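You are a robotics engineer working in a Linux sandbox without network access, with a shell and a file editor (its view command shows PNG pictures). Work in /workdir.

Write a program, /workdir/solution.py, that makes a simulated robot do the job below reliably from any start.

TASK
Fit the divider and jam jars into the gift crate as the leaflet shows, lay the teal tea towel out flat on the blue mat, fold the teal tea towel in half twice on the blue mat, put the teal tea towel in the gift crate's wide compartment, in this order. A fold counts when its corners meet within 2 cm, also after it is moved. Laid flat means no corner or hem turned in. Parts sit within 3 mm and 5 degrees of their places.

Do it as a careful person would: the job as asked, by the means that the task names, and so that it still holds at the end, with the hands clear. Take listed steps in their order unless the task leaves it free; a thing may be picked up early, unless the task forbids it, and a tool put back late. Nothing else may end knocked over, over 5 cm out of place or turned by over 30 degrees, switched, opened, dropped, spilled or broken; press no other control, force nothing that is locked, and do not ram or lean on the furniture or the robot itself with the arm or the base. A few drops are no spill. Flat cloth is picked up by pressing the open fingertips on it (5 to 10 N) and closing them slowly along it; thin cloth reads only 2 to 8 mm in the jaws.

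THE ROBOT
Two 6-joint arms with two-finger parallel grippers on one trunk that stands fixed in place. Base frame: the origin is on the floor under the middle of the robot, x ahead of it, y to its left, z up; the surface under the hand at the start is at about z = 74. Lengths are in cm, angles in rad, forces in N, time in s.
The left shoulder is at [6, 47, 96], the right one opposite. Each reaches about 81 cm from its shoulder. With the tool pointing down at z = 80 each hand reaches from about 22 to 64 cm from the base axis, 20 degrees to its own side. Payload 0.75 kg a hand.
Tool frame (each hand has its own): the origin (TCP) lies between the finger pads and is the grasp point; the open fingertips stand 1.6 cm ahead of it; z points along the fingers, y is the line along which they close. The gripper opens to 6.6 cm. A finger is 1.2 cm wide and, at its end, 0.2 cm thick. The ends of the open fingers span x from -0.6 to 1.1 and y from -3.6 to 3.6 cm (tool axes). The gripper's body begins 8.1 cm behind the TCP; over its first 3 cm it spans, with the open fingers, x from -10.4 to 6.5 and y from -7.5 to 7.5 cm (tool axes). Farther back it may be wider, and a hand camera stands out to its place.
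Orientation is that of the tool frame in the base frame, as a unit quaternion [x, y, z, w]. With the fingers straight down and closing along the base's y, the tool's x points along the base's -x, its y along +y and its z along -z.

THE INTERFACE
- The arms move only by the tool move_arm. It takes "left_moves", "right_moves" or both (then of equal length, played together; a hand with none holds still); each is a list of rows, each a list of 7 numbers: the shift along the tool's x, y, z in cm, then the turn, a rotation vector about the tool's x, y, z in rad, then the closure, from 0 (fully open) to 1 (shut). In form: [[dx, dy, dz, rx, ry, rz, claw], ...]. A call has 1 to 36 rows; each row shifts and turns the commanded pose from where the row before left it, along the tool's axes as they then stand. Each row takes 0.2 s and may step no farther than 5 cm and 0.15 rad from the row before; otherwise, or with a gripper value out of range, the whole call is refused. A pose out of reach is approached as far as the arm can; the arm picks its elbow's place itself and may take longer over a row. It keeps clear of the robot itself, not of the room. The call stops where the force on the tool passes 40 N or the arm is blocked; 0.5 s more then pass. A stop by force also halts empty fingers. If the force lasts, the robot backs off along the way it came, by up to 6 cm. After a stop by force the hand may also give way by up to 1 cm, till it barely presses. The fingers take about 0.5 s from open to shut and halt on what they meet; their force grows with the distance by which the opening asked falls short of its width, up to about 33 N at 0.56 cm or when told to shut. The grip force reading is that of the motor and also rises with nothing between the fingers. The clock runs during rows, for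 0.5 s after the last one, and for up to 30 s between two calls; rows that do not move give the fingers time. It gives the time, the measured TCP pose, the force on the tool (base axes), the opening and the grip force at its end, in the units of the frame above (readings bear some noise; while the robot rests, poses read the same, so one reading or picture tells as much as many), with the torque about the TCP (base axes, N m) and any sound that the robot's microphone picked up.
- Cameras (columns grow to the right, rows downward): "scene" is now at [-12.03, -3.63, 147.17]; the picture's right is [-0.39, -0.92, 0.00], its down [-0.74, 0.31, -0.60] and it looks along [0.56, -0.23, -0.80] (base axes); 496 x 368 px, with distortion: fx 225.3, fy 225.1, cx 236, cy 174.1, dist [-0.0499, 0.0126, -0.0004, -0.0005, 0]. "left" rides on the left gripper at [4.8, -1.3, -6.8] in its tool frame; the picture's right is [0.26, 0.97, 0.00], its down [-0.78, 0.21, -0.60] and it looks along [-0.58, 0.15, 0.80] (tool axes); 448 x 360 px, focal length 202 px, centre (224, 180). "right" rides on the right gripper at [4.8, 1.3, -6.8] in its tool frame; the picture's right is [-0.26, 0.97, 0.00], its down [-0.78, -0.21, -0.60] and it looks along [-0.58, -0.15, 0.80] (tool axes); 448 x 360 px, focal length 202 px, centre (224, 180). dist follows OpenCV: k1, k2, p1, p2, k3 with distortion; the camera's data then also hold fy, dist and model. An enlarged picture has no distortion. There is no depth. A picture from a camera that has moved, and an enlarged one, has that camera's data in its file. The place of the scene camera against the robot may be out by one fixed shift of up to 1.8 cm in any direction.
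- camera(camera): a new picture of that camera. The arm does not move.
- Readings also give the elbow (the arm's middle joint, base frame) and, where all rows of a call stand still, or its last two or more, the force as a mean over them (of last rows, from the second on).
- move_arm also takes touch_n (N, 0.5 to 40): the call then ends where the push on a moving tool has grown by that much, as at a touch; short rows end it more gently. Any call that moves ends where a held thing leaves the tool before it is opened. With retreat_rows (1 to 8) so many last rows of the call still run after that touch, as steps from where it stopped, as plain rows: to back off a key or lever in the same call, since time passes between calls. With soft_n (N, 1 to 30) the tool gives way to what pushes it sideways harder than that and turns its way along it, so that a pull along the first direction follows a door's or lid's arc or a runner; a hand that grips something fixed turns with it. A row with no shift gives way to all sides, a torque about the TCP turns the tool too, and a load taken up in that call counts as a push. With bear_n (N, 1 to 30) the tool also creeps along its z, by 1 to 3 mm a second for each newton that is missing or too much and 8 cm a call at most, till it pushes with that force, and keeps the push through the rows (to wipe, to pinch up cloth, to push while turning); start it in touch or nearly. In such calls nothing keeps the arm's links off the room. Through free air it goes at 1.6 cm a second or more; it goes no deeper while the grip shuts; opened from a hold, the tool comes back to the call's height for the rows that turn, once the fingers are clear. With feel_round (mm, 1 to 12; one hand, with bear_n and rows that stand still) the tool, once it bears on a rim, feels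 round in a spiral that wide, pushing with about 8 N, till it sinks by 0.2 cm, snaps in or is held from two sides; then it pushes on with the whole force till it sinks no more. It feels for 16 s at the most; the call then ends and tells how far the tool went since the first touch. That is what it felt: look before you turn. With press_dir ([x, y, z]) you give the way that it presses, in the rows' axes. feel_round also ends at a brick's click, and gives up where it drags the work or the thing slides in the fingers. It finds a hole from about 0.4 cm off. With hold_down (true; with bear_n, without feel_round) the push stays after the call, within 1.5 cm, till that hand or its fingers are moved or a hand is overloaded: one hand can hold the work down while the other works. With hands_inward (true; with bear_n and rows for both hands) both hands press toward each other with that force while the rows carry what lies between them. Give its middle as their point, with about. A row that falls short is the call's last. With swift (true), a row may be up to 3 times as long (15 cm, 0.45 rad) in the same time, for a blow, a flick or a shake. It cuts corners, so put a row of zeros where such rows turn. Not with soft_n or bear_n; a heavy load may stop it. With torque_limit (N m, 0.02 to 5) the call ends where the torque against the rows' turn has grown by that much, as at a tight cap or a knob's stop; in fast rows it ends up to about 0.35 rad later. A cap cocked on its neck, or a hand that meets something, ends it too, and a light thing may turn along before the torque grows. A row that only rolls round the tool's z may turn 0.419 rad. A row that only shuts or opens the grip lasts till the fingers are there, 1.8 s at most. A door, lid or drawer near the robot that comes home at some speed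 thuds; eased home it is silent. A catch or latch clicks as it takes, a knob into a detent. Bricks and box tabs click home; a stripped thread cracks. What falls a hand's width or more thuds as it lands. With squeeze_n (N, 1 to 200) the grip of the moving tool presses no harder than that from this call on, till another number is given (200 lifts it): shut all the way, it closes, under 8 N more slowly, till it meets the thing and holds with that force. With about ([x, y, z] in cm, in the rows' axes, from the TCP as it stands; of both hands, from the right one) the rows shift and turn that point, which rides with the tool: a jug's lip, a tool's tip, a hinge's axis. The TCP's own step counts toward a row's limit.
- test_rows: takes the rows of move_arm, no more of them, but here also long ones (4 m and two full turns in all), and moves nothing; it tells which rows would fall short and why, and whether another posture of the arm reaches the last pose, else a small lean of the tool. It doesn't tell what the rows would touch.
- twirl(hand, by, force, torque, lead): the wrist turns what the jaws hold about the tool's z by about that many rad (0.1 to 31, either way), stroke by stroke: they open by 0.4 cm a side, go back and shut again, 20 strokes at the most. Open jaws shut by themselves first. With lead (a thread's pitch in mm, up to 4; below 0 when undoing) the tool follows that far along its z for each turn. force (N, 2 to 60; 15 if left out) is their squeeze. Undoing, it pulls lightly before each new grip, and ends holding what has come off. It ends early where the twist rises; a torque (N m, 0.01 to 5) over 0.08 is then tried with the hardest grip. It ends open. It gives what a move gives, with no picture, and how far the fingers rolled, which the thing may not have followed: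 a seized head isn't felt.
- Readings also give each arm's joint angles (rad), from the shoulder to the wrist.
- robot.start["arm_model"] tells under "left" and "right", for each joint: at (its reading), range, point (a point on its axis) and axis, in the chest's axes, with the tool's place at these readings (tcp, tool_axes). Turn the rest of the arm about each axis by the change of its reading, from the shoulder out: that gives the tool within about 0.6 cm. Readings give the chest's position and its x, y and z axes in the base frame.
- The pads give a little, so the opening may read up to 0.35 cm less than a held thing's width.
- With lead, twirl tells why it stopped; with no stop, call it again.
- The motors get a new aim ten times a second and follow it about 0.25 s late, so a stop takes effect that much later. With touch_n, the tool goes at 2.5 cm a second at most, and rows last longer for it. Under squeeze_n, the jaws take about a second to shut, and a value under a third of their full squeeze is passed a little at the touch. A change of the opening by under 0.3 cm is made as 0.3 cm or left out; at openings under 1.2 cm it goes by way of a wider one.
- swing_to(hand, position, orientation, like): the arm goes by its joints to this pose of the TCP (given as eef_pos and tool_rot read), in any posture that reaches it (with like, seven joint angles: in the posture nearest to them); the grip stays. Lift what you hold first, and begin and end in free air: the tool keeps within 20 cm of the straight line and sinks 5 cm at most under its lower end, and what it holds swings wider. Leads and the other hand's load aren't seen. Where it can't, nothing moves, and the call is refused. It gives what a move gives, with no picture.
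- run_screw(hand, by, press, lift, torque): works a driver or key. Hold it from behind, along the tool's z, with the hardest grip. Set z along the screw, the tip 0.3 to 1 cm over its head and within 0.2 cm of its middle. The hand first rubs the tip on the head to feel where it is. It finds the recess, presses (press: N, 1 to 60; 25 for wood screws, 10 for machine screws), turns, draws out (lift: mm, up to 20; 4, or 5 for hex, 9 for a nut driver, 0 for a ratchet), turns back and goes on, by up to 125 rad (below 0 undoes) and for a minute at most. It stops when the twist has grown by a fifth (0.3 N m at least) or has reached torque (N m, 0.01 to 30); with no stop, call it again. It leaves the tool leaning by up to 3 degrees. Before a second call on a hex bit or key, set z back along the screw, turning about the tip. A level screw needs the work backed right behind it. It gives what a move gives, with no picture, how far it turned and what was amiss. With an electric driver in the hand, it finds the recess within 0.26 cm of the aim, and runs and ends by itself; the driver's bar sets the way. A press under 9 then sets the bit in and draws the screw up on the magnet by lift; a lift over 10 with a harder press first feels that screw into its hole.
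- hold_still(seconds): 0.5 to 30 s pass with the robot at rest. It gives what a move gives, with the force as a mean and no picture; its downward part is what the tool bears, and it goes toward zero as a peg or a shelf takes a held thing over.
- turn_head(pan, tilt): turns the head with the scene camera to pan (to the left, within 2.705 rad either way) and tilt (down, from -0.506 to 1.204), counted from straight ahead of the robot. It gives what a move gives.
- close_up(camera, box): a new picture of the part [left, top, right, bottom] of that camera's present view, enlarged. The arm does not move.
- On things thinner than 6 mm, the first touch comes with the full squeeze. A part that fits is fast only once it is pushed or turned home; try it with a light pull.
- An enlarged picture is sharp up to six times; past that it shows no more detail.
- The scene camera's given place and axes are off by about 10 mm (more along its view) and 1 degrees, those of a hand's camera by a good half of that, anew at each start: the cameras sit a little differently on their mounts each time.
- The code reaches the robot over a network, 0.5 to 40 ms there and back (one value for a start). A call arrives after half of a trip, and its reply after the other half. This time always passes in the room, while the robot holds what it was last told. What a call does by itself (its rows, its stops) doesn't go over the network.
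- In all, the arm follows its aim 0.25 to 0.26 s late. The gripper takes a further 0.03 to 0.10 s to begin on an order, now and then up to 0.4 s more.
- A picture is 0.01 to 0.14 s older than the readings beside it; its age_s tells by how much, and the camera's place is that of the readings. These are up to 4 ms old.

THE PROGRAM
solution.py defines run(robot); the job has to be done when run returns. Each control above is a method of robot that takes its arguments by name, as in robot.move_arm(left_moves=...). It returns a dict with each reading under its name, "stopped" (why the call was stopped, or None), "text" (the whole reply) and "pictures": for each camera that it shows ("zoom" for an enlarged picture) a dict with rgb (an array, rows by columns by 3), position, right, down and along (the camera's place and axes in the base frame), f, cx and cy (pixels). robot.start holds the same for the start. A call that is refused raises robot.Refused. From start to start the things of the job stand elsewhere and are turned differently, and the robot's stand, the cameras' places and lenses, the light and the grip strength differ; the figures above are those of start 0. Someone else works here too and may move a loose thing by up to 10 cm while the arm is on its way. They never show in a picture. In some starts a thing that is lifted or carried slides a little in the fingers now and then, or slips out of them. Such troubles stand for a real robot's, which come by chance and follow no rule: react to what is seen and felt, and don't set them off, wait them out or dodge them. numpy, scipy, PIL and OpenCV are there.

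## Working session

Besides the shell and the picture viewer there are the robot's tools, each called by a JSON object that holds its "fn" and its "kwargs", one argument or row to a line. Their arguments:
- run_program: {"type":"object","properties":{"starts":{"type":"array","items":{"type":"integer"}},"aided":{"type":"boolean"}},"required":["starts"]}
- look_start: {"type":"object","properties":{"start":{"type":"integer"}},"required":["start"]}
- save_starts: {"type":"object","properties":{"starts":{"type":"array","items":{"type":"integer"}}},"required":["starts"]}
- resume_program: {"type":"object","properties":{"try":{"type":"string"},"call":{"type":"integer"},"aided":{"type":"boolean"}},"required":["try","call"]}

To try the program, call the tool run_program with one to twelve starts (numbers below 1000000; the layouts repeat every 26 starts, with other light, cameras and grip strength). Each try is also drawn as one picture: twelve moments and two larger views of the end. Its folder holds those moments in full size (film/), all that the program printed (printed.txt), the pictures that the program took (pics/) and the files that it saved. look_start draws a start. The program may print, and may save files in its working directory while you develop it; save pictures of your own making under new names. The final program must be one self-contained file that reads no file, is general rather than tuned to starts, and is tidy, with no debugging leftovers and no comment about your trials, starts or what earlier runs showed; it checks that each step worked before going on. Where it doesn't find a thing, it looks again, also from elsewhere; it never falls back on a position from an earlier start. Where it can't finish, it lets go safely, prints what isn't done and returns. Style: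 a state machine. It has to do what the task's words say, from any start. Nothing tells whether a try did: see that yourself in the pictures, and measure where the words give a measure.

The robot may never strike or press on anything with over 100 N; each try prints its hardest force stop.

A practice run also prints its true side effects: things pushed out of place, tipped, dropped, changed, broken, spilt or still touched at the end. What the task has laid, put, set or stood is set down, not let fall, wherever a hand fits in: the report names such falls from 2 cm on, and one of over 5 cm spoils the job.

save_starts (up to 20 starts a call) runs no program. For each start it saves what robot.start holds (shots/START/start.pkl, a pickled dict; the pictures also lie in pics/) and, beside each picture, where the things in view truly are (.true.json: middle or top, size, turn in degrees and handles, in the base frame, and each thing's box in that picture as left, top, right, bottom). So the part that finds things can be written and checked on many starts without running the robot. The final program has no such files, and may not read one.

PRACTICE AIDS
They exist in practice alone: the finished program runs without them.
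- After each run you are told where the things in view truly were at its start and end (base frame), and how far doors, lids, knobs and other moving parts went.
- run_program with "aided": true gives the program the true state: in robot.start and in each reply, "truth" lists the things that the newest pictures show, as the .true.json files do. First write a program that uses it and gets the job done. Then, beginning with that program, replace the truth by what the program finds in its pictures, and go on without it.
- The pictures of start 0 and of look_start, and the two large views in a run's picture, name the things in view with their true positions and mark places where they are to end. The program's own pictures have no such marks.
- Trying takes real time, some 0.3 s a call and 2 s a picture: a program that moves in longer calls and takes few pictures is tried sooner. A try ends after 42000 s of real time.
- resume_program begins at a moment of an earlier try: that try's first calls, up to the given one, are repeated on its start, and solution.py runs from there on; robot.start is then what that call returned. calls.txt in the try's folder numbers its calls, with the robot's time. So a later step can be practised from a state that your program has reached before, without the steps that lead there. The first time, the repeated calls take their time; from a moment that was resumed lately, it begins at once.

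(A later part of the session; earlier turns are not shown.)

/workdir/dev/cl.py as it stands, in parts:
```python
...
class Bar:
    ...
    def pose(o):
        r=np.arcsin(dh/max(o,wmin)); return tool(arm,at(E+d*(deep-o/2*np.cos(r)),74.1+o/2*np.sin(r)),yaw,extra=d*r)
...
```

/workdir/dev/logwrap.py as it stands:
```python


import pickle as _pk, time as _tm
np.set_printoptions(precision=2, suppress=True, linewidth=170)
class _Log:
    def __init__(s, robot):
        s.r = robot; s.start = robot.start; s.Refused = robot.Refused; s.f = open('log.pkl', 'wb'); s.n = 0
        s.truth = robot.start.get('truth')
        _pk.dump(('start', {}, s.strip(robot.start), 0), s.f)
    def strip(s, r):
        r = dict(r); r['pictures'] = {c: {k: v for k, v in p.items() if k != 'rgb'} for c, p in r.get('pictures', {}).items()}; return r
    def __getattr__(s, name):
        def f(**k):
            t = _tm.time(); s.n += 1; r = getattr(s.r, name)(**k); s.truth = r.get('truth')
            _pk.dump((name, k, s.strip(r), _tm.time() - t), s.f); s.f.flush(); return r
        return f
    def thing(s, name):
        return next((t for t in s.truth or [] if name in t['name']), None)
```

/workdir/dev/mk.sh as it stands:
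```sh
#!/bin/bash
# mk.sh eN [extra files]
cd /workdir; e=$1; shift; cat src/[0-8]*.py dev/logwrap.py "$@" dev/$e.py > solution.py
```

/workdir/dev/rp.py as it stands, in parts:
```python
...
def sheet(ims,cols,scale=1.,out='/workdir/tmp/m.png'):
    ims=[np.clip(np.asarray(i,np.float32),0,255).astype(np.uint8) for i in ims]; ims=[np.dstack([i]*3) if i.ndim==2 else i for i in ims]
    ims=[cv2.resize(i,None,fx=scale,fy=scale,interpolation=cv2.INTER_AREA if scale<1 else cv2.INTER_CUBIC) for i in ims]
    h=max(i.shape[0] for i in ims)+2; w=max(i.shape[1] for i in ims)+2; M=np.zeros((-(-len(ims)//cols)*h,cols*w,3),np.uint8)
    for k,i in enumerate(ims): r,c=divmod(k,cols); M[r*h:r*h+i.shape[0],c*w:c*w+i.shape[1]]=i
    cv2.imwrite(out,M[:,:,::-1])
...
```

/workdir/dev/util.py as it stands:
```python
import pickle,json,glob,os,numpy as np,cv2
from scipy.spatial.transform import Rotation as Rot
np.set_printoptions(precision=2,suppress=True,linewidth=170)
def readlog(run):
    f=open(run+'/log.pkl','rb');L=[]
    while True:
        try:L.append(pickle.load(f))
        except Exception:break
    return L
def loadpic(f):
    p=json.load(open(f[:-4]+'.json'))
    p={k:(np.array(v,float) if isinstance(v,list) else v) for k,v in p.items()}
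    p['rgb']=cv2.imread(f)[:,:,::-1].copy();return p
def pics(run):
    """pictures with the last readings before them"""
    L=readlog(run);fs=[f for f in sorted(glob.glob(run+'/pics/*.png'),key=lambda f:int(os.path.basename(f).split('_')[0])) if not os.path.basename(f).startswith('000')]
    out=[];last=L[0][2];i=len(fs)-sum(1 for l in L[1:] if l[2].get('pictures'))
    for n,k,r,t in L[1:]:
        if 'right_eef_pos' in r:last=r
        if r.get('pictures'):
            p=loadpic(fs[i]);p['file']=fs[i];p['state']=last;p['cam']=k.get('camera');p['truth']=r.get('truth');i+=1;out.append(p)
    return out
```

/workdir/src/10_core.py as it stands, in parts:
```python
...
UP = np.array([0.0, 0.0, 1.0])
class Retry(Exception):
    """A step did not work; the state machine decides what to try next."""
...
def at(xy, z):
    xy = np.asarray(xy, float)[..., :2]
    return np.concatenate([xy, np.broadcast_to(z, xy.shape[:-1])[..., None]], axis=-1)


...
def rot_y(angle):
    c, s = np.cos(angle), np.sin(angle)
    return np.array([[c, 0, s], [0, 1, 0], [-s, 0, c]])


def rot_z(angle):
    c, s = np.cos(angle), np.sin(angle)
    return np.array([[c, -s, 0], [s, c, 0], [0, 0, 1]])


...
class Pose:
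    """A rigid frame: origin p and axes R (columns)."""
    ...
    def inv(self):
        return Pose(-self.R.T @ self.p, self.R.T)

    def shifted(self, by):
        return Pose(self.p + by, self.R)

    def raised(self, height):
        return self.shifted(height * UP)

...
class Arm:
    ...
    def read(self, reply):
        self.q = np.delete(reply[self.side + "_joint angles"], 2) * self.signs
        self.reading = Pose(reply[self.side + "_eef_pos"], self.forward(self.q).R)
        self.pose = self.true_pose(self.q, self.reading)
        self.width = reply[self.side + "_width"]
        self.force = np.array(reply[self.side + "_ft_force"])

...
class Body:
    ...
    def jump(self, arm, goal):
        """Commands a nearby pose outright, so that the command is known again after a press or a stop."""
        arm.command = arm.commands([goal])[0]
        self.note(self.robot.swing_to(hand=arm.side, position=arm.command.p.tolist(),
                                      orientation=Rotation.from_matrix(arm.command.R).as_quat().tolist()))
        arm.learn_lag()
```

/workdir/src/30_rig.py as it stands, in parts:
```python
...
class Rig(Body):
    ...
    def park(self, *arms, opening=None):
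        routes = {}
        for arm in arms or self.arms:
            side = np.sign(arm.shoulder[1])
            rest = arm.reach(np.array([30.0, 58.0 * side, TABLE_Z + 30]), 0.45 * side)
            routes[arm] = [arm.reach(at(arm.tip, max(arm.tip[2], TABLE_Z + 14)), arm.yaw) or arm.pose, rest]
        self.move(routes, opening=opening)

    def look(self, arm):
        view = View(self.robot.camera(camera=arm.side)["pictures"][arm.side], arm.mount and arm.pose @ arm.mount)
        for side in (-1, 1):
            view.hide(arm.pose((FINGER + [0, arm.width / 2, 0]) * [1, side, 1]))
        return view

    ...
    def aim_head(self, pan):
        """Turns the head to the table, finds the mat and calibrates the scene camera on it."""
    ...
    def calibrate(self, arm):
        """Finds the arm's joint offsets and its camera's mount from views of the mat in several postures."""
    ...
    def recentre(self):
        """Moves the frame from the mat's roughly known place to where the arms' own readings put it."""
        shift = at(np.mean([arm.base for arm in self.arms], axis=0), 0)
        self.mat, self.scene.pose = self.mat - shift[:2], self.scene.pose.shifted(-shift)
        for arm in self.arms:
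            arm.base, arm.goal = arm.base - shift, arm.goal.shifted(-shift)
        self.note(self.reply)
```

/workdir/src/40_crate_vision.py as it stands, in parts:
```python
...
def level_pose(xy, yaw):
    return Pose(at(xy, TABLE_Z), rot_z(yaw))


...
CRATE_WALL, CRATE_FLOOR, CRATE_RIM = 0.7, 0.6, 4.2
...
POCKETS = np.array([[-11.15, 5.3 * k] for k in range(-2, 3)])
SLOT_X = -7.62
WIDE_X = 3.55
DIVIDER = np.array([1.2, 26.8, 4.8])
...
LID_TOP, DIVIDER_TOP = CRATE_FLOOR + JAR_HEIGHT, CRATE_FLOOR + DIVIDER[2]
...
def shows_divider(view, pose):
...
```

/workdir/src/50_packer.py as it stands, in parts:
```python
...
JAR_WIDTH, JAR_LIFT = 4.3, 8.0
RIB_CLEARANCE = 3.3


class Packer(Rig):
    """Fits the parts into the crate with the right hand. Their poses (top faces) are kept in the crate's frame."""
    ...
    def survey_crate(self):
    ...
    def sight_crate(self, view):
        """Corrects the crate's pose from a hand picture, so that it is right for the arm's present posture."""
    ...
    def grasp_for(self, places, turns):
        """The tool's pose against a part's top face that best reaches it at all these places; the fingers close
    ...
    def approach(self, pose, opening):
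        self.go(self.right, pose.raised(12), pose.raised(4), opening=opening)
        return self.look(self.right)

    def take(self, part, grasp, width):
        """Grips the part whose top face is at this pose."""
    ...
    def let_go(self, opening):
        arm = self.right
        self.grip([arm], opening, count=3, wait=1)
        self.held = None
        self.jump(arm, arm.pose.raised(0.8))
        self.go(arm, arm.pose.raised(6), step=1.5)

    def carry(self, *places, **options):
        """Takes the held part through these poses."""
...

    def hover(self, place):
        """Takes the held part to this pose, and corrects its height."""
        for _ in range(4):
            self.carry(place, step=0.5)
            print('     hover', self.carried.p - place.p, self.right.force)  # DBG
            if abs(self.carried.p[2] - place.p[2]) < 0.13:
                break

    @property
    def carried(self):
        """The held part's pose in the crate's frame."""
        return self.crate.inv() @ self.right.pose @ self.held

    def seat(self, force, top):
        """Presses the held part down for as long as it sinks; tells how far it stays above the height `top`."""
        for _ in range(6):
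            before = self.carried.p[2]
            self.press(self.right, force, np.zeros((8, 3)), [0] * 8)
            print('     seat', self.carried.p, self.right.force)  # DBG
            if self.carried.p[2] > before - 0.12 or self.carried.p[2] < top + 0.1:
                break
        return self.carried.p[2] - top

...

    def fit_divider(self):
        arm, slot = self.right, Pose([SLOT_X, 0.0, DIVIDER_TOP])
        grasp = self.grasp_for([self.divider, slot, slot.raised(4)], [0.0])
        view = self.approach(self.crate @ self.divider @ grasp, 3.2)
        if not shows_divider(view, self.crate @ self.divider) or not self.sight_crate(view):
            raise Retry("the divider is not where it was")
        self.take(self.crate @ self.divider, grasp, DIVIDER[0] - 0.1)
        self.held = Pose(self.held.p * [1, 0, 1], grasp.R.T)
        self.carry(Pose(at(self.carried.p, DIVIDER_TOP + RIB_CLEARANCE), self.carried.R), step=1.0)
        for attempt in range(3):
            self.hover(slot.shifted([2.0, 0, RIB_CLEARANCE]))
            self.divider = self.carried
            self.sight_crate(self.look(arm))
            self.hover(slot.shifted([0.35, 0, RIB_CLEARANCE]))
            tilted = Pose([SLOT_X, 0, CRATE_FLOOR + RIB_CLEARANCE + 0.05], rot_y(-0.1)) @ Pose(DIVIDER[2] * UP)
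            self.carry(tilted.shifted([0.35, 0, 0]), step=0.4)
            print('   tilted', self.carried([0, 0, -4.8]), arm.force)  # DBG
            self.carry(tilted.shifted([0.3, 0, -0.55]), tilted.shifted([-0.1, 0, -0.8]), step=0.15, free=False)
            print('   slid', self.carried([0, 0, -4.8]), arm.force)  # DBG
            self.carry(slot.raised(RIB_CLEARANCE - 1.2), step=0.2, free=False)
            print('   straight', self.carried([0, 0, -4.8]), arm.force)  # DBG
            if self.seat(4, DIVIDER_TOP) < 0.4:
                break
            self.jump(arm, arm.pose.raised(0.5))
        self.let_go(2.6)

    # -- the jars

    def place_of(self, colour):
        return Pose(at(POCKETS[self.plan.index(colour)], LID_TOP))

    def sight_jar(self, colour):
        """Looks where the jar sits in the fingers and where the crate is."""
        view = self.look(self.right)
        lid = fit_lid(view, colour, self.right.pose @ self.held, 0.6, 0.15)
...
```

```bash
cd /workdir; ls runs/088_start0 runs/088_start0/film; cat > tmp/v.py <<'E'
exec(open('/workdir/dev/rp.py').read())
ims=[]
for s in(4003,0,209):
    ims+=[cv2.imread(f)[:,:,::-1] for f in sorted(glob.glob(f'runs/088_start{s}/pics/*right.png'))[-2:]]
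sheet(ims,2,1.4)
E
python3 tmp/v.py
```

```text
runs/088_start0:
calls.txt
film
film.png
log.pkl
pics
printed.txt
solution.py

runs/088_start0/film:
00_0s.png
01_6s.png
02_12s.png
03_19s.png
04_27s.png
05_46s.png
06_51s.png
07_70s.png
08_77s.png
09_84s.png
10_96s.png
11_98s.png
```

View /workdir/tmp/m.png

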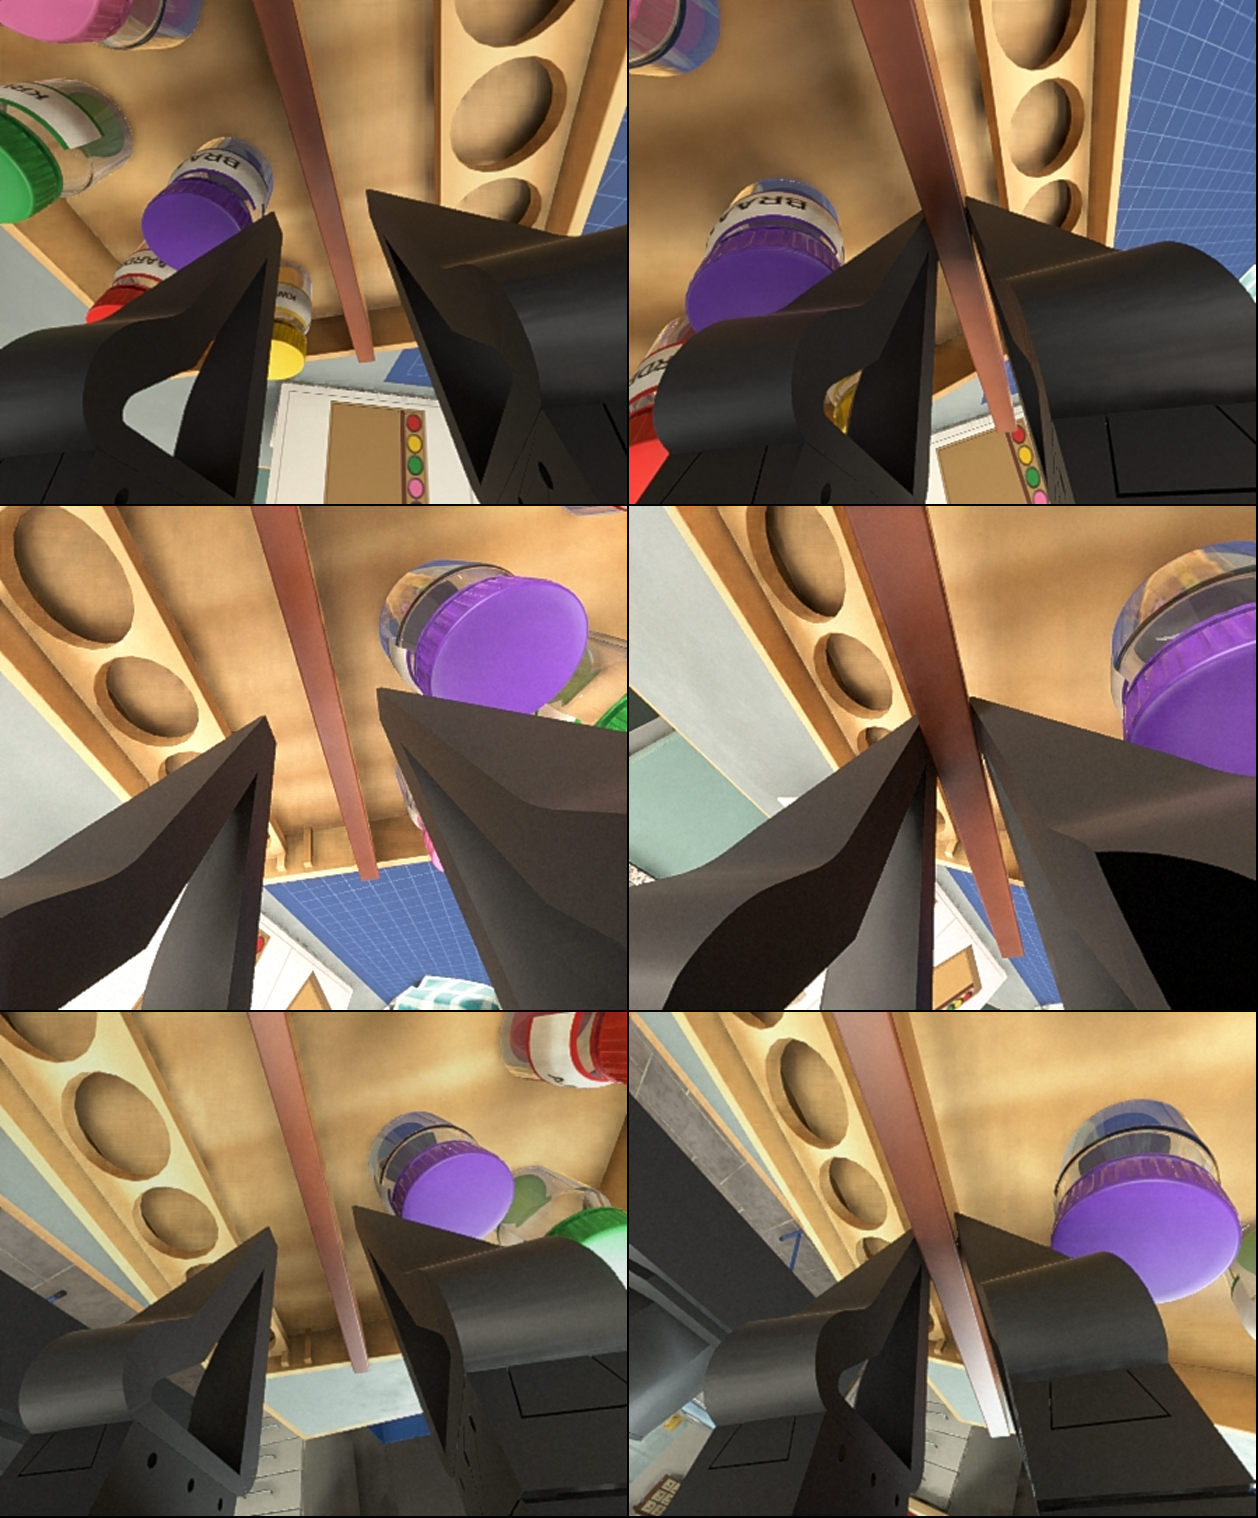

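```bash
cd /workdir; cat > dev/e49.py <<'E'
def run(robot):
    r=_Log(robot); g=Packer(r); g.park(opening=6.6); g.aim_head(-0.05)
    for a in g.arms: g.calibrate(a); g.park(a)
    g.recentre(); g.survey_crate(); self=g
    arm, slot = self.right, Pose([SLOT_X, 0.0, DIVIDER_TOP]); T=-.15; bx=by=yaw=0
    P=lambda e,y,z,tilt:Pose([SLOT_X+.02+e+bx,y+by,z],rot_z(yaw)@rot_y(tilt))@Pose([0,0,DIVIDER[2]])
    grasp = self.grasp_for([self.divider, slot, P(0,0,5,T)], [0.0])
    self.sight_crate(self.approach(self.crate @ self.divider @ grasp, 3.2))
    self.take(self.crate @ self.divider, grasp, DIVIDER[0] - 0.1)
    self.held = Pose(self.held.p * [1, 0, 1], grasp.R.T)
    self.carry(self.carried.raised(4.8), step=1.0)
    import builtins; pr=builtins.print; builtins.print=lambda *a,**k:None
    foot=lambda:self.carried([0,0,-4.8])-[SLOT_X+.02,0,0]
    def tr():
        d,c=r.thing('divider'),next((t for t in r.truth if t['name']=='gift crate'),None)
        return d and c and (level_pose(c['centre'][:2],np.radians(c['yaw'])).inv()(d['centre'])-[SLOT_X,0,3],d['tilt'])
    for bx,by,yaw in((0,0,0),(.15,0,0),(-.15,0,0),(0,.15,0),(0,-.15,0),(0,0,.012),(0,0,-.012)):
        self.carry(P(.45,-.2,5.6,T),step=1); self.divider=self.carried; c0=self.crate; self.sight_crate(self.look(arm)); moved=self.crate.p-c0.p
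        self.carry(P(.45,-.2,4.9,T),step=.3); f0=foot(); t0=tr()
        self.carry(P(.45,-.2,3.55,T),P(.45,.5,3.35,T),step=.15,free=False); f1=foot(); t1=tr()
        self.carry(P(.45,0,3.3,T),P(-.7,0,3.1,T),step=.12,free=False); f2=foot(); t2=tr()
        self.carry(P(-.3,0,2.8,0),P(-.1,0,2.4,0),step=.15,free=False); f3=foot(); left=self.seat(4,DIVIDER_TOP)
        pr(bx,by,yaw,'moved',moved[:2],f0,t0[1],f1,t1[1],f2,t2[1],f3,'left %.2f'%left,tr())
        if left>.4: break
        self.jump(arm,arm.pose.raised(.5)); self.carry(self.carried.raised(4.4),step=1)
E
bash dev/mk.sh e49
```

```text
(no output)
```

{"fn": "run_program", "kwargs": {
  "starts": [4003,0,209],
  "aided": true
}}

```text
start 4003: the program ran to its end; ended at 232 s after 125 calls; force stops 0; side effects: jc divider is still touched; picture: runs/089_start4003/film.png
truly, at the start (base frame, cm): crate divider middle [42.4, -44.3, 77.0], turned -66.0 degrees; strawberry jam jar middle [51.3, -53.2, 78.0], turned -66.0 degrees; quince jam jar middle [52.6, -45.5, 78.0], turned -66.0 degrees; gooseberry jam jar middle [43.1, -56.9, 78.0], turned -66.0 degrees; rhubarb jam jar middle [36.5, -52.8, 78.0], turned -66.0 degrees; blackberry jam jar middle [44.6, -49.2, 78.0], turned -66.0 degrees; teal tea towel middle [43.6, 19.4, 75.5], its own corners [[57.0, 7.0, 74.1], [64.3, 22.5, 74.1], [24.9, 14.0, 74.1], [35.2, 6.5, 74.1]], 37% lying open; blue mat top [45.0, -7.0, 74.0], turned -90.0 degrees; gift crate's wide compartment top [44.9, -49.8, 74.6], turned -66.0 degrees; gift crate middle [43.4, -46.6, 76.1], turned -66.0 degrees
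truly, at the end (base frame, cm): crate divider middle [42.5, -38.3, 82.0], turned -69.0 degrees; strawberry jam jar middle [52.6, -52.6, 78.0], turned -69.0 degrees; quince jam jar middle [54.3, -45.0, 78.0], turned -69.0 degrees; gooseberry jam jar middle [44.2, -55.8, 78.0], turned -69.0 degrees; rhubarb jam jar middle [37.9, -51.3, 78.0], turned -69.0 degrees; blackberry jam jar middle [46.1, -48.1, 78.0], turned -69.0 degrees; teal tea towel middle [43.6, 19.4, 75.5], its own corners [[57.0, 7.0, 74.1], [64.3, 22.5, 74.1], [24.9, 14.0, 74.1], [35.2, 6.5, 74.1]], 37% lying open; blue mat top [45.0, -7.0, 74.0], turned -90.0 degrees; gift crate's wide compartment top [46.4, -48.8, 74.6], turned -69.0 degrees; gift crate middle [45.1, -45.5, 76.1], turned -69.0 degrees; jam gift leaflet middle [77.3, -23.0, 87.3], turned -90.0 degrees
cal 9 0.21 cal 9 0.37    crate 1.00 [ 0.06 -0.09 -0.08]
   take 1.11 [ 0.06  0.08 -0.07] None
0 0 0 moved [-0.02  0.02] [ 0.42 -0.07  5.14] 10 [0.36 0.34 3.65] 9 [-0.05  0.27  3.38] 10 [-0.1   0.23  2.49] left 0.00 (array([0.  , 0.11, 0.1 ]), 1)
0.15 0 0 moved [0.48 0.19] [ 0.68 -0.29  4.97] 9 [0.62 0.11 3.69] 9 [-0.08  0.06  3.25] 10 [-0.1   0.09  2.4 ] left -0.08 (array([0.04, 0.07, 0.1 ]), 0)
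-0.15 0 0 moved [0.22 0.15] [ 0.25 -0.28  4.93] 9 [0.24 0.3  3.59] 9 [-0.23  0.26  3.32] 10 [-0.25  0.25  2.33] left -0.14 (array([0.08, 0.03, 0.  ]), 0)
0 0.15 0 moved [0.29 0.33] [ 0.5  -0.    4.97] 9 [0.44 0.26 3.58] 9 [-0.05  0.15  3.22] 10 [-0.09  0.2   2.5 ] left 0.02 (array([0.12, 0.12, 0.2 ]), 1)
0 -0.15 0 moved [0.24 0.15] [ 0.38 -0.27  5.08] 9 [0.48 0.12 3.58] 9 [-0.05  0.02  3.54] 9 [-0.08 -0.05  2.43] left -0.19 (array([0.12, 0.12, 0.  ]), 0)
0 0 0.012 moved [0.11 0.08] [ 0.44 -0.25  5.01] 9 [0.42 0.21 3.58] 8 [-0.01  0.1   3.25] 10 [-0.01  0.23  2.58] left -0.22 (array([0.06, 0.12, 0.  ]), 0)
0 0 -0.012 moved [0.17 0.07] [ 0.41 -0.19  4.74] 9 [0.35 0.24 3.53] 9 [-0.06  0.15  3.47] 9 [-0.09  0.25  2.61] left -0.23 (array([-0.03,  0.15,  0.  ]), 0)

start 0: the program ran to its end; ended at 119 s after 68 calls; force stops 0; side effects: jc divider is still touched; picture: runs/089_start0/film.png
truly, at the start (base frame, cm): crate divider middle [51.5, -46.5, 77.0], turned 170.0 degrees; strawberry jam jar middle [39.1, -49.0, 78.0], turned 170.0 degrees; quince jam jar middle [44.8, -54.3, 78.0], turned 170.0 degrees; gooseberry jam jar middle [40.6, -40.1, 78.0], turned 170.0 degrees; rhubarb jam jar middle [47.7, -37.0, 78.0], turned 170.0 degrees; blackberry jam jar middle [46.2, -45.6, 78.0], turned 170.0 degrees; teal tea towel middle [45.3, 19.8, 75.5], its own corners [[56.1, 5.2, 74.1], [66.2, 19.0, 74.1], [25.9, 18.1, 74.1], [34.6, 8.8, 74.1]], 37% lying open; blue mat top [45.0, -7.0, 74.0], turned -90.0 degrees; gift crate's wide compartment top [45.5, -45.5, 74.6], turned 170.0 degrees; gift crate middle [49.0, -46.1, 76.1], turned 170.0 degrees
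truly, at the end (base frame, cm): crate divider middle [57.0, -47.6, 79.3], turned 169.0 degrees; strawberry jam jar middle [39.4, -49.0, 78.0], turned 170.0 degrees; quince jam jar middle [45.1, -54.4, 78.0], turned 170.0 degrees; gooseberry jam jar middle [40.9, -40.2, 78.0], turned 170.0 degrees; rhubarb jam jar middle [48.1, -37.0, 78.0], turned 170.0 degrees; blackberry jam jar middle [46.6, -45.7, 78.0], turned 170.0 degrees; teal tea towel middle [45.3, 19.8, 75.5], its own corners [[56.1, 5.2, 74.1], [66.2, 19.0, 74.1], [25.9, 18.1, 74.1], [34.6, 8.8, 74.1]], 37% lying open; blue mat top [45.0, -7.0, 74.0], turned -90.0 degrees; gift crate's wide compartment top [45.8, -45.6, 74.6], turned 170.0 degrees; gift crate middle [49.3, -46.2, 76.1], turned 170.0 degrees; jam gift leaflet middle [78.0, -15.4, 87.3], turned -90.0 degrees
cal 9 0.3 cal 9 0.22    crate 0.99 [-0.08 -0.04 -0.04]
   take 1.12 [ 0.05 -0.02 -0.02] None
0 0 0 moved [ 0.05 -0.  ] [ 0.43 -0.18  4.92] 9 [ 0.3  -0.16  3.77] 9 [-0.45 -0.17  3.18] 9 [-0.38 -0.07  2.47] left 0.05 (array([ 0.01, -0.02,  0.  ]), 1)
0.15 0 0 moved [ 0.32 -0.09] [ 0.63 -0.28  4.86] 9 [ 0.44 -0.23  4.02] 9 [-0.47 -0.1   3.48] 9 [-0.19  0.07  2.9 ] left 2.22 (array([-0.21,  0.04,  2.3 ]), 4)

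start 209: the program ran to its end; ended at 128 s after 72 calls; force stops 0; side effects: jc divider is still touched; picture: runs/089_start209/film.png
truly, at the start (base frame, cm): crate divider middle [37.8, -46.5, 77.0], turned -14.0 degrees; strawberry jam jar middle [50.3, -44.9, 78.0], turned -14.0 degrees; quince jam jar middle [45.0, -39.2, 78.0], turned -14.0 degrees; gooseberry jam jar middle [48.2, -53.7, 78.0], turned -14.0 degrees; rhubarb jam jar middle [40.8, -56.3, 78.0], turned -14.0 degrees; blackberry jam jar middle [42.9, -47.8, 78.0], turned -14.0 degrees; teal tea towel middle [44.0, 20.8, 75.5], its own corners [[54.7, 6.0, 74.1], [65.0, 19.7, 74.1], [24.6, 19.6, 74.1], [32.3, 9.9, 74.1]], 37% lying open; blue mat top [45.0, -7.0, 74.0], turned -90.0 degrees; gift crate's wide compartment top [43.7, -47.9, 74.6], turned -14.0 degrees; gift crate middle [40.2, -47.1, 76.1], turned -14.0 degrees
truly, at the end (base frame, cm): crate divider middle [33.2, -45.6, 78.8], turned -12.0 degrees; strawberry jam jar middle [50.4, -44.8, 78.0], turned -14.0 degrees; quince jam jar middle [45.1, -39.1, 78.0], turned -14.0 degrees; gooseberry jam jar middle [48.2, -53.6, 78.0], turned -14.0 degrees; rhubarb jam jar middle [40.9, -56.2, 78.0], turned -14.0 degrees; blackberry jam jar middle [43.0, -47.6, 78.0], turned -15.0 degrees; teal tea towel middle [44.0, 20.8, 75.5], its own corners [[54.7, 6.0, 74.1], [65.0, 19.7, 74.1], [24.6, 19.6, 74.1], [32.3, 9.9, 74.1]], 37% lying open; blue mat top [45.0, -7.0, 74.0], turned -90.0 degrees; gift crate's wide compartment top [43.7, -47.8, 74.6], turned -14.0 degrees; gift crate middle [40.3, -47.0, 76.1], turned -14.0 degrees
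cal 9 0.62 cal 9 0.8    crate 1.00 [ 0.21 -0.13 -0.22]
   take 1.1 [ 0.   -0.07 -0.02] None
0 0 0 moved [-0.06  0.04] [ 0.32 -0.18  4.89] 9 [0.66 0.15 3.47] 8 [-0.11  0.02  3.43] 10 [-0.01  0.03  2.36] left -0.11 (array([ 0.03, -0.14,  0.2 ]), 0)
0.15 0 0 moved [ 0.06 -0.15] [ 0.45 -0.36  4.69] 9 [0.63 0.   3.35] 9 [-0.5  -0.01  3.26] 10 [0.23 0.04 2.98] left 1.34 (array([ 0.39, -0.36,  1.8 ]), 8)
```

```bash
cd /workdir; python3 - <<'E'
s=open('src/50_packer.py').read()
a=s.index("    def fit_divider(self):"); b=s.index("    # -- the jars")
s=s[:a]+'''    def take_divider(self):
        grasp = self.grasp_for([self.divider, divider_pose(0, 0, CRATE_FLOOR, 0), divider_pose(0, 0, 7, DIVIDER_TILT)], [0.0])
        view = self.approach(self.crate @ self.divider @ grasp, 3.2)
        if not shows_divider(view, self.crate @ self.divider) or not self.sight_crate(view):
            raise Retry("the divider is not where it was")
        self.take(self.crate @ self.divider, grasp, DIVIDER[0] - 0.1)
        self.held = Pose(self.held.p * [1, 0, 1], grasp.R.T)

    def sweep(self, place, way):
        """Slides the held part to this pose, pushing on along `way` for as long as friction holds it back."""
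        for extra in (0.3, 0.6, 0.9, 1.2):
            self.carry(place.shifted(np.multiply(way, extra)), step=0.15, free=False)
            if (self.carried.p - place.p) @ way > -0.05:
                break
        print('     sweep', extra, self.carried([0, 0, -4.8]) - [SLOT_X, 0, 0])  # DBG

    def insert_divider(self, side):
        """Lands the divider on the nearer posts, slides one end to its wall so that the other clears the rim,
        and sweeps the low edge across until it catches in both slots."""
        self.carry(Pose(at(self.carried.p, DIVIDER_TOP + 6.4), self.carried.R), step=1.0)
        self.carry(divider_pose(0.75, -0.15 * side, 6.5, DIVIDER_TILT), step=1.0)
        self.divider = self.carried
        self.sight_crate(self.look(self.right))
        self.carry(divider_pose(0.75, -0.15 * side, 4.7, DIVIDER_TILT), step=0.4)
        posts = CRATE_FLOOR + self.seat(5, DIVIDER_TOP + 2) + 2
        print('     landed', self.carried([0, 0, -4.8]) - [SLOT_X, 0, 0])  # DBG
        self.jump(self.right, self.right.pose.raised(0.2))
        self.sweep(divider_pose(0.7, 0.2 * side, posts - 0.4, DIVIDER_TILT), [0, side, 0])
        posts = min(posts, self.carried.p[2] - DIVIDER[2])
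        self.carry(divider_pose(0.6, 0, posts - 0.4, DIVIDER_TILT), step=0.15, free=False)
        self.sweep(divider_pose(-0.25, 0, posts - 0.6, DIVIDER_TILT), [-1, 0, 0])
        self.carry(divider_pose(-0.4, 0, posts - 1.0, 0), divider_pose(-0.15, 0, posts - 1.4, 0), step=0.15, free=False)
        seated = self.seat(4, DIVIDER_TOP) < 0.7
        if not seated:
            self.jump(self.right, self.right.pose.raised(0.5))
        return seated

    def fit_divider(self):
        self.take_divider()
        if not any(self.insert_divider(side) for side in (1, -1) * 3):
            raise Retry("the divider does not go into its slots")
        self.divider = self.carried
        self.let_go(2.6)

'''+s[b:]
a=s.index("    def hover(self, place):"); b=s.index("    @property\n    def carried")
s=s[:a]+s[b:]
s=s.replace("RIB_CLEARANCE = 3.3\n",'''DIVIDER_TILT = -0.15


def divider_pose(x, y, foot, tilt):
    """The divider's top face when the middle of its foot is at this height and this far from its place."""
    return Pose([SLOT_X + x, y, foot], rot_y(tilt)) @ Pose(DIVIDER[2] * UP)
''')
s=s.replace("            print('     seat', self.carried.p, self.right.force)  # DBG\n","")
open('src/50_packer.py','w').write(s)
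s=open('src/40_crate_vision.py').read()
s=s.replace("SLOT_X = -7.62","SLOT_X = -7.6")
open('src/40_crate_vision.py','w').write(s)
E
cat > dev/e49.py <<'E'
def run(robot):
    r=_Log(robot); g=Packer(r); g.park(opening=6.6); g.aim_head(-0.05)
    for a in g.arms: g.calibrate(a); g.park(a)
    g.recentre(); g.survey_crate(); g.take_divider()
    import builtins; pr=builtins.print; log=[]; builtins.print=lambda *a,**k:log.append(' '.join(map(str,a)).strip())
    def tr():
        d,c=r.thing('divider'),next((t for t in r.truth if t['name']=='gift crate'),None)
        return d and c and (level_pose(c['centre'][:2],np.radians(c['yaw'])).inv()(d['centre'])-[SLOT_X,0,3],d['tilt'])
    for k in range(6):
        ok=g.insert_divider((1,-1)[k%2]); pr(ok,'%.2f'%(g.carried.p[2]-DIVIDER_TOP),tr(),'' if ok else log); log.clear()
        if ok: g.jump(g.right,g.right.pose.raised(.5))
E
bash dev/mk.sh e49
```

```text
(no output)
```

{"fn": "run_program", "kwargs": {
  "starts": [0,209,524,2],
  "aided": true
}}

```text
start 0: the program ran to its end; ended at 278 s after 155 calls; force stops 0; side effects: jc divider is still touched; picture: runs/090_start0/film.png
truly, at the start (base frame, cm): crate divider middle [51.5, -46.5, 77.0], turned 170.0 degrees; strawberry jam jar middle [39.1, -49.0, 78.0], turned 170.0 degrees; quince jam jar middle [44.8, -54.3, 78.0], turned 170.0 degrees; gooseberry jam jar middle [40.6, -40.1, 78.0], turned 170.0 degrees; rhubarb jam jar middle [47.7, -37.0, 78.0], turned 170.0 degrees; blackberry jam jar middle [46.2, -45.6, 78.0], turned 170.0 degrees; teal tea towel middle [45.3, 19.8, 75.5], its own corners [[56.1, 5.2, 74.1], [66.2, 19.0, 74.1], [25.9, 18.1, 74.1], [34.6, 8.8, 74.1]], 37% lying open; blue mat top [45.0, -7.0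, 74.0], turned -90.0 degrees; gift crate's wide compartment top [45.5, -45.5, 74.6], turned 170.0 degrees; gift crate middle [49.0, -46.1, 76.1], turned 170.0 degrees
truly, at the end (base frame, cm): crate divider middle [58.7, -47.8, 77.3], turned 170.0 degrees; strawberry jam jar middle [41.3, -49.2, 78.0], turned 170.0 degrees; quince jam jar middle [46.9, -54.6, 78.0], turned 170.0 degrees; gooseberry jam jar middle [42.8, -40.4, 78.0], turned 170.0 degrees; rhubarb jam jar middle [49.9, -37.2, 78.0], turned 170.0 degrees; blackberry jam jar middle [48.3, -45.9, 78.0], turned 170.0 degrees; teal tea towel middle [45.3, 19.8, 75.5], its own corners [[56.1, 5.2, 74.1], [66.2, 19.0, 74.1], [25.9, 18.1, 74.1], [34.6, 8.8, 74.1]], 37% lying open; blue mat top [45.0, -7.0, 74.0], turned -90.0 degrees; gift crate's wide compartment top [47.8, -45.8, 74.6], turned 170.0 degrees; gift crate middle [51.3, -46.4, 76.1], turned 170.0 degrees; jam gift leaflet middle [78.0, -15.4, 87.3], turned -90.0 degrees
cal 9 0.25 cal 9 0.2    crate 0.98 [-0.07 -0.06 -0.03]
   take 1.12 [-0.03  0.02 -0.05] None
True -0.08 (array([-0.03,  0.08,  0.  ]), 1) 
True -0.06 (array([-0.03,  0.08,  0.  ]), 1) 
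True -0.13 (array([-0.01, -0.02,  0.  ]), 1) 
True -0.09 (array([-0.13,  0.06,  0.  ]), 1) 
True -0.15 (array([ 0.01, -0.12,  0.  ]), 1) 
True -0.06 (array([-0.01, -0.02,  0.  ]), 2)

start 209: the program crashed; ended at 83 s after 52 calls; force stops 0; side effects: none; picture: runs/090_start209/film.png
truly, at the start (base frame, cm): crate divider middle [37.8, -46.5, 77.0], turned -14.0 degrees; strawberry jam jar middle [50.3, -44.9, 78.0], turned -14.0 degrees; quince jam jar middle [45.0, -39.2, 78.0], turned -14.0 degrees; gooseberry jam jar middle [48.2, -53.7, 78.0], turned -14.0 degrees; rhubarb jam jar middle [40.8, -56.3, 78.0], turned -14.0 degrees; blackberry jam jar middle [42.9, -47.8, 78.0], turned -14.0 degrees; teal tea towel middle [44.0, 20.8, 75.5], its own corners [[54.7, 6.0, 74.1], [65.0, 19.7, 74.1], [24.6, 19.6, 74.1], [32.3, 9.9, 74.1]], 37% lying open; blue mat top [45.0, -7.0, 74.0], turned -90.0 degrees; gift crate's wide compartment top [43.7, -47.9, 74.6], turned -14.0 degrees; gift crate middle [40.2, -47.1, 76.1], turned -14.0 degrees
truly, at the end (base frame, cm): crate divider middle [37.9, -46.5, 77.0], turned -14.0 degrees; strawberry jam jar middle [50.3, -44.9, 78.0], turned -14.0 degrees; quince jam jar middle [45.0, -39.2, 78.0], turned -14.0 degrees; gooseberry jam jar middle [48.2, -53.7, 78.0], turned -14.0 degrees; rhubarb jam jar middle [40.8, -56.3, 78.0], turned -14.0 degrees; blackberry jam jar middle [43.0, -47.7, 78.0], turned -14.0 degrees; teal tea towel middle [44.0, 20.8, 75.5], its own corners [[54.7, 6.0, 74.1], [65.0, 19.7, 74.1], [24.6, 19.6, 74.1], [32.3, 9.9, 74.1]], 37% lying open; blue mat top [45.0, -7.0, 74.0], turned -90.0 degrees; gift crate's wide compartment top [43.7, -47.9, 74.6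], turned -14.0 degrees; gift crate middle [40.2, -47.1, 76.1], turned -14.0 degrees
cal 9 0.53 cal 9 0.62    crate 1.00 [ 0.12 -0.06 -0.22]
   take 1.1 [ 0.06 -0.14  0.05] None

start 524: the program ran to its end; ended at 247 s after 144 calls; force stops 0; side effects: jc divider is still touched; picture: runs/090_start524/film.png
truly, at the start (base frame, cm): crate divider middle [43.0, -48.0, 77.0], turned -90.0 degrees; strawberry jam jar middle [47.5, -59.8, 78.0], turned -90.0 degrees; quince jam jar middle [51.8, -53.3, 78.0], turned -90.0 degrees; gooseberry jam jar middle [38.5, -59.8, 78.0], turned -90.0 degrees; rhubarb jam jar middle [34.2, -53.3, 78.0], turned -90.0 degrees; blackberry jam jar middle [43.0, -53.3, 78.0], turned -90.0 degrees; teal tea towel middle [46.3, 22.7, 75.5], its own corners [[56.2, 7.4, 74.1], [67.2, 20.7, 74.1], [26.8, 22.4, 74.1], [35.0, 12.3, 74.1]], 37% lying open; blue mat top [45.0, -7.0, 74.0], turned -90.0 degrees; gift crate's wide compartment top [43.0, -54.1, 74.6], turned -90.0 degrees; gift crate middle [43.0, -50.5, 76.1], turned -90.0 degrees
truly, at the end (base frame, cm): crate divider middle [43.5, -41.8, 79.3], turned -90.0 degrees; strawberry jam jar middle [47.5, -58.6, 78.0], turned -90.0 degrees; quince jam jar middle [51.8, -52.1, 78.0], turned -90.0 degrees; gooseberry jam jar middle [38.5, -58.7, 78.0], turned -90.0 degrees; rhubarb jam jar middle [34.2, -52.2, 78.0], turned -90.0 degrees; blackberry jam jar middle [43.0, -52.3, 78.0], turned -90.0 degrees; teal tea towel middle [46.3, 22.7, 75.5], its own corners [[56.2, 7.4, 74.1], [67.2, 20.7, 74.1], [26.8, 22.4, 74.1], [35.0, 12.3, 74.1]], 37% lying open; blue mat top [45.0, -7.0, 74.0], turned -90.0 degrees; gift crate's wide compartment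 top [43.0, -52.9, 74.6], turned -90.0 degrees; gift crate middle [43.0, -49.3, 76.1], turned -90.0 degrees; jam gift leaflet middle [78.9, -16.3, 87.3], turned -102.0 degrees
cal 9 0.33 cal 9 0.45    crate 0.82 [-0.1  -0.05 -0.25]
   take 1.12 [ 0.01 -0.04 -0.07] None
True -0.19 (array([ 0.1, -0.1,  0. ]), 0) 
True -0.18 (array([-0.,  0.,  0.]), 0) 
True -0.23 (array([0., 0., 0.]), 0) 
True -0.21 (array([-0.,  0.,  0.]), 0) 
True -0.28 (array([ 0.1 , -0.13,  0.  ]), 0) 
False 1.89 (array([0.1, 0.5, 2.3]), 8) ['crate 0.85 [0.16 0.18 0.01]', 'landed [0.54 0.77 2.59]', 'sweep 0.6 [ 0.56 -0.19  2.74]', 'sweep 0.6 [-0.19  0.05  2.23]']

start 2: the program ran to its end; ended at 255 s after 144 calls; force stops 0; side effects: jc divider is still touched; picture: runs/090_start2/film.png
truly, at the start (base frame, cm): crate divider middle [50.6, -40.5, 77.0], turned -5.0 degrees; strawberry jam jar middle [62.7, -37.0, 78.0], turned -5.0 degrees; quince jam jar middle [56.6, -32.2, 78.0], turned -5.0 degrees; gooseberry jam jar middle [62.0, -45.9, 78.0], turned -5.0 degrees; rhubarb jam jar middle [55.2, -49.7, 78.0], turned -5.0 degrees; blackberry jam jar middle [55.9, -40.9, 78.0], turned -5.0 degrees; teal tea towel middle [47.5, 28.4, 75.5], its own corners [[52.0, 10.7, 74.1], [66.6, 19.8, 74.1], [28.9, 34.3, 74.1], [33.5, 22.2, 74.1]], 37% lying open; blue mat top [45.0, 3.0, 74.0], turned -90.0 degrees; gift crate's wide compartment top [56.7, -41.0, 74.6], turned -5.0 degrees; gift crate middle [53.1, -40.7, 76.1], turned -5.0 degrees
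truly, at the end (base frame, cm): crate divider middle [45.2, -40.2, 77.7], turned -5.0 degrees; strawberry jam jar middle [62.3, -37.2, 78.0], turned -5.0 degrees; quince jam jar middle [56.2, -32.3, 78.0], turned -5.0 degrees; gooseberry jam jar middle [61.6, -46.1, 78.0], turned -5.0 degrees; rhubarb jam jar middle [54.8, -49.9, 78.0], turned -5.0 degrees; blackberry jam jar middle [55.5, -41.1, 78.0], turned -5.0 degrees; teal tea towel middle [47.5, 28.4, 75.5], its own corners [[52.0, 10.7, 74.1], [66.6, 19.8, 74.1], [28.9, 34.3, 74.1], [33.5, 22.2, 74.1]], 37% lying open; blue mat top [45.0, 3.0, 74.0], turned -90.0 degrees; gift crate's wide compartment top [56.2, -41.2, 74.6], turned -5.0 degrees; gift crate middle [52.7, -40.9, 76.1], turned -5.0 degrees
cal 9 0.43 cal 9 0.52    crate 0.93 [ 0.03 -0.01 -0.21]
   take 1.12 [-0.09 -0.07 -0.19] None
True -0.11 (array([ 0.08, -0.06,  0.  ]), 0) 
True 0.09 (array([0.07, 0.04, 0.3 ]), 0) 
True 0.07 (array([ 0.08, -0.06,  0.3 ]), 0) 
True -0.05 (array([0.07, 0.04, 0.1 ]), 0) 
True -0.08 (array([ 0.08, -0.06,  0.1 ]), 1) 
True 0.01 (array([0.07, 0.04, 0.3 ]), 1)
```

```bash
cd /workdir; cat > tmp/v.py <<'E'
exec(open('/workdir/dev/rp.py').read())
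L=readlog('runs/090_start209')
for n,k,r,t in L[-4:]:
    print(n,len(k.get('right_moves',[])),r.get('stopped'),r.get('right_width'),r.get('right_eef_pos'),r.get('right_ft_force'),r.get('right_finger_force'))
print(L[-1][2]['text'][:900])
E
python3 tmp/v.py; tail -5 runs/090_start209/printed.txt
```

```text
move_arm 3 None 3.19 [37.76, -46.51, 79.19] [0.6, -1.1, 5.8] 0.1
move_arm 1 None 1.1 [37.73, -46.53, 79.11] [4.5, -0.3, 9.0] 33.0
move_arm 7 stopped in row 6 (right hand): the held thing left the tool; the commanded pose is now the measured one 0.0 [37.95, -46.57, 83.78] [2.0, 0.2, 0.4] 25.8
move_arm 1 None 0.0 [37.59, -46.58, 83.87] [-0.9, 0.7, -8.8] 25.5
time_s: 82.8
left_eef_pos: [30.07, 56.78, 105.16]
left_tool_rot: [-0.243, 0.969, -0.025, 0.022]
left_ft_force: [-2.4, -0.5, -4.1]
left_torque: [0.1, -0.28, -0.06]
left_width: 6.61
left_finger_force: 0.1
left_joint angles: [-0.429, -0.351, 0.0, 1.96, 0.058, 1.499, 0.058]
left_elbow: [1.68, 45.0, 126.21]
right_eef_pos: [37.59, -46.58, 83.87]
right_tool_rot: [0.799, 0.601, -0.014, -0.001]
right_ft_force: [-0.9, 0.7, -8.8]
right_torque: [0.03, -0.27, -0.05]
right_width: 0.0
right_finger_force: 25.5
right_joint angles: [0.023, 0.155, 0.0, 2.185, -0.019, 0.822, 1.887]
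right_elbow: [16.49, -46.8, 124.71]
right joints allow a turn about the tool's z of: [1.047, -4.887]
chest position: [0.01, 0.0, 96.0]
chest axes: [[1.0, 0.0, 0.0], [0.0, 1.0, 0.0], [0.0, 0.0, 1.0]]
head pan, tilt: [-0.051, 0.901]
cal 9 0.53 cal 9 0.62    crate 1.00 [ 0.12 -0.06 -0.22]
   take 1.1 [ 0.06 -0.14  0.05] None
```

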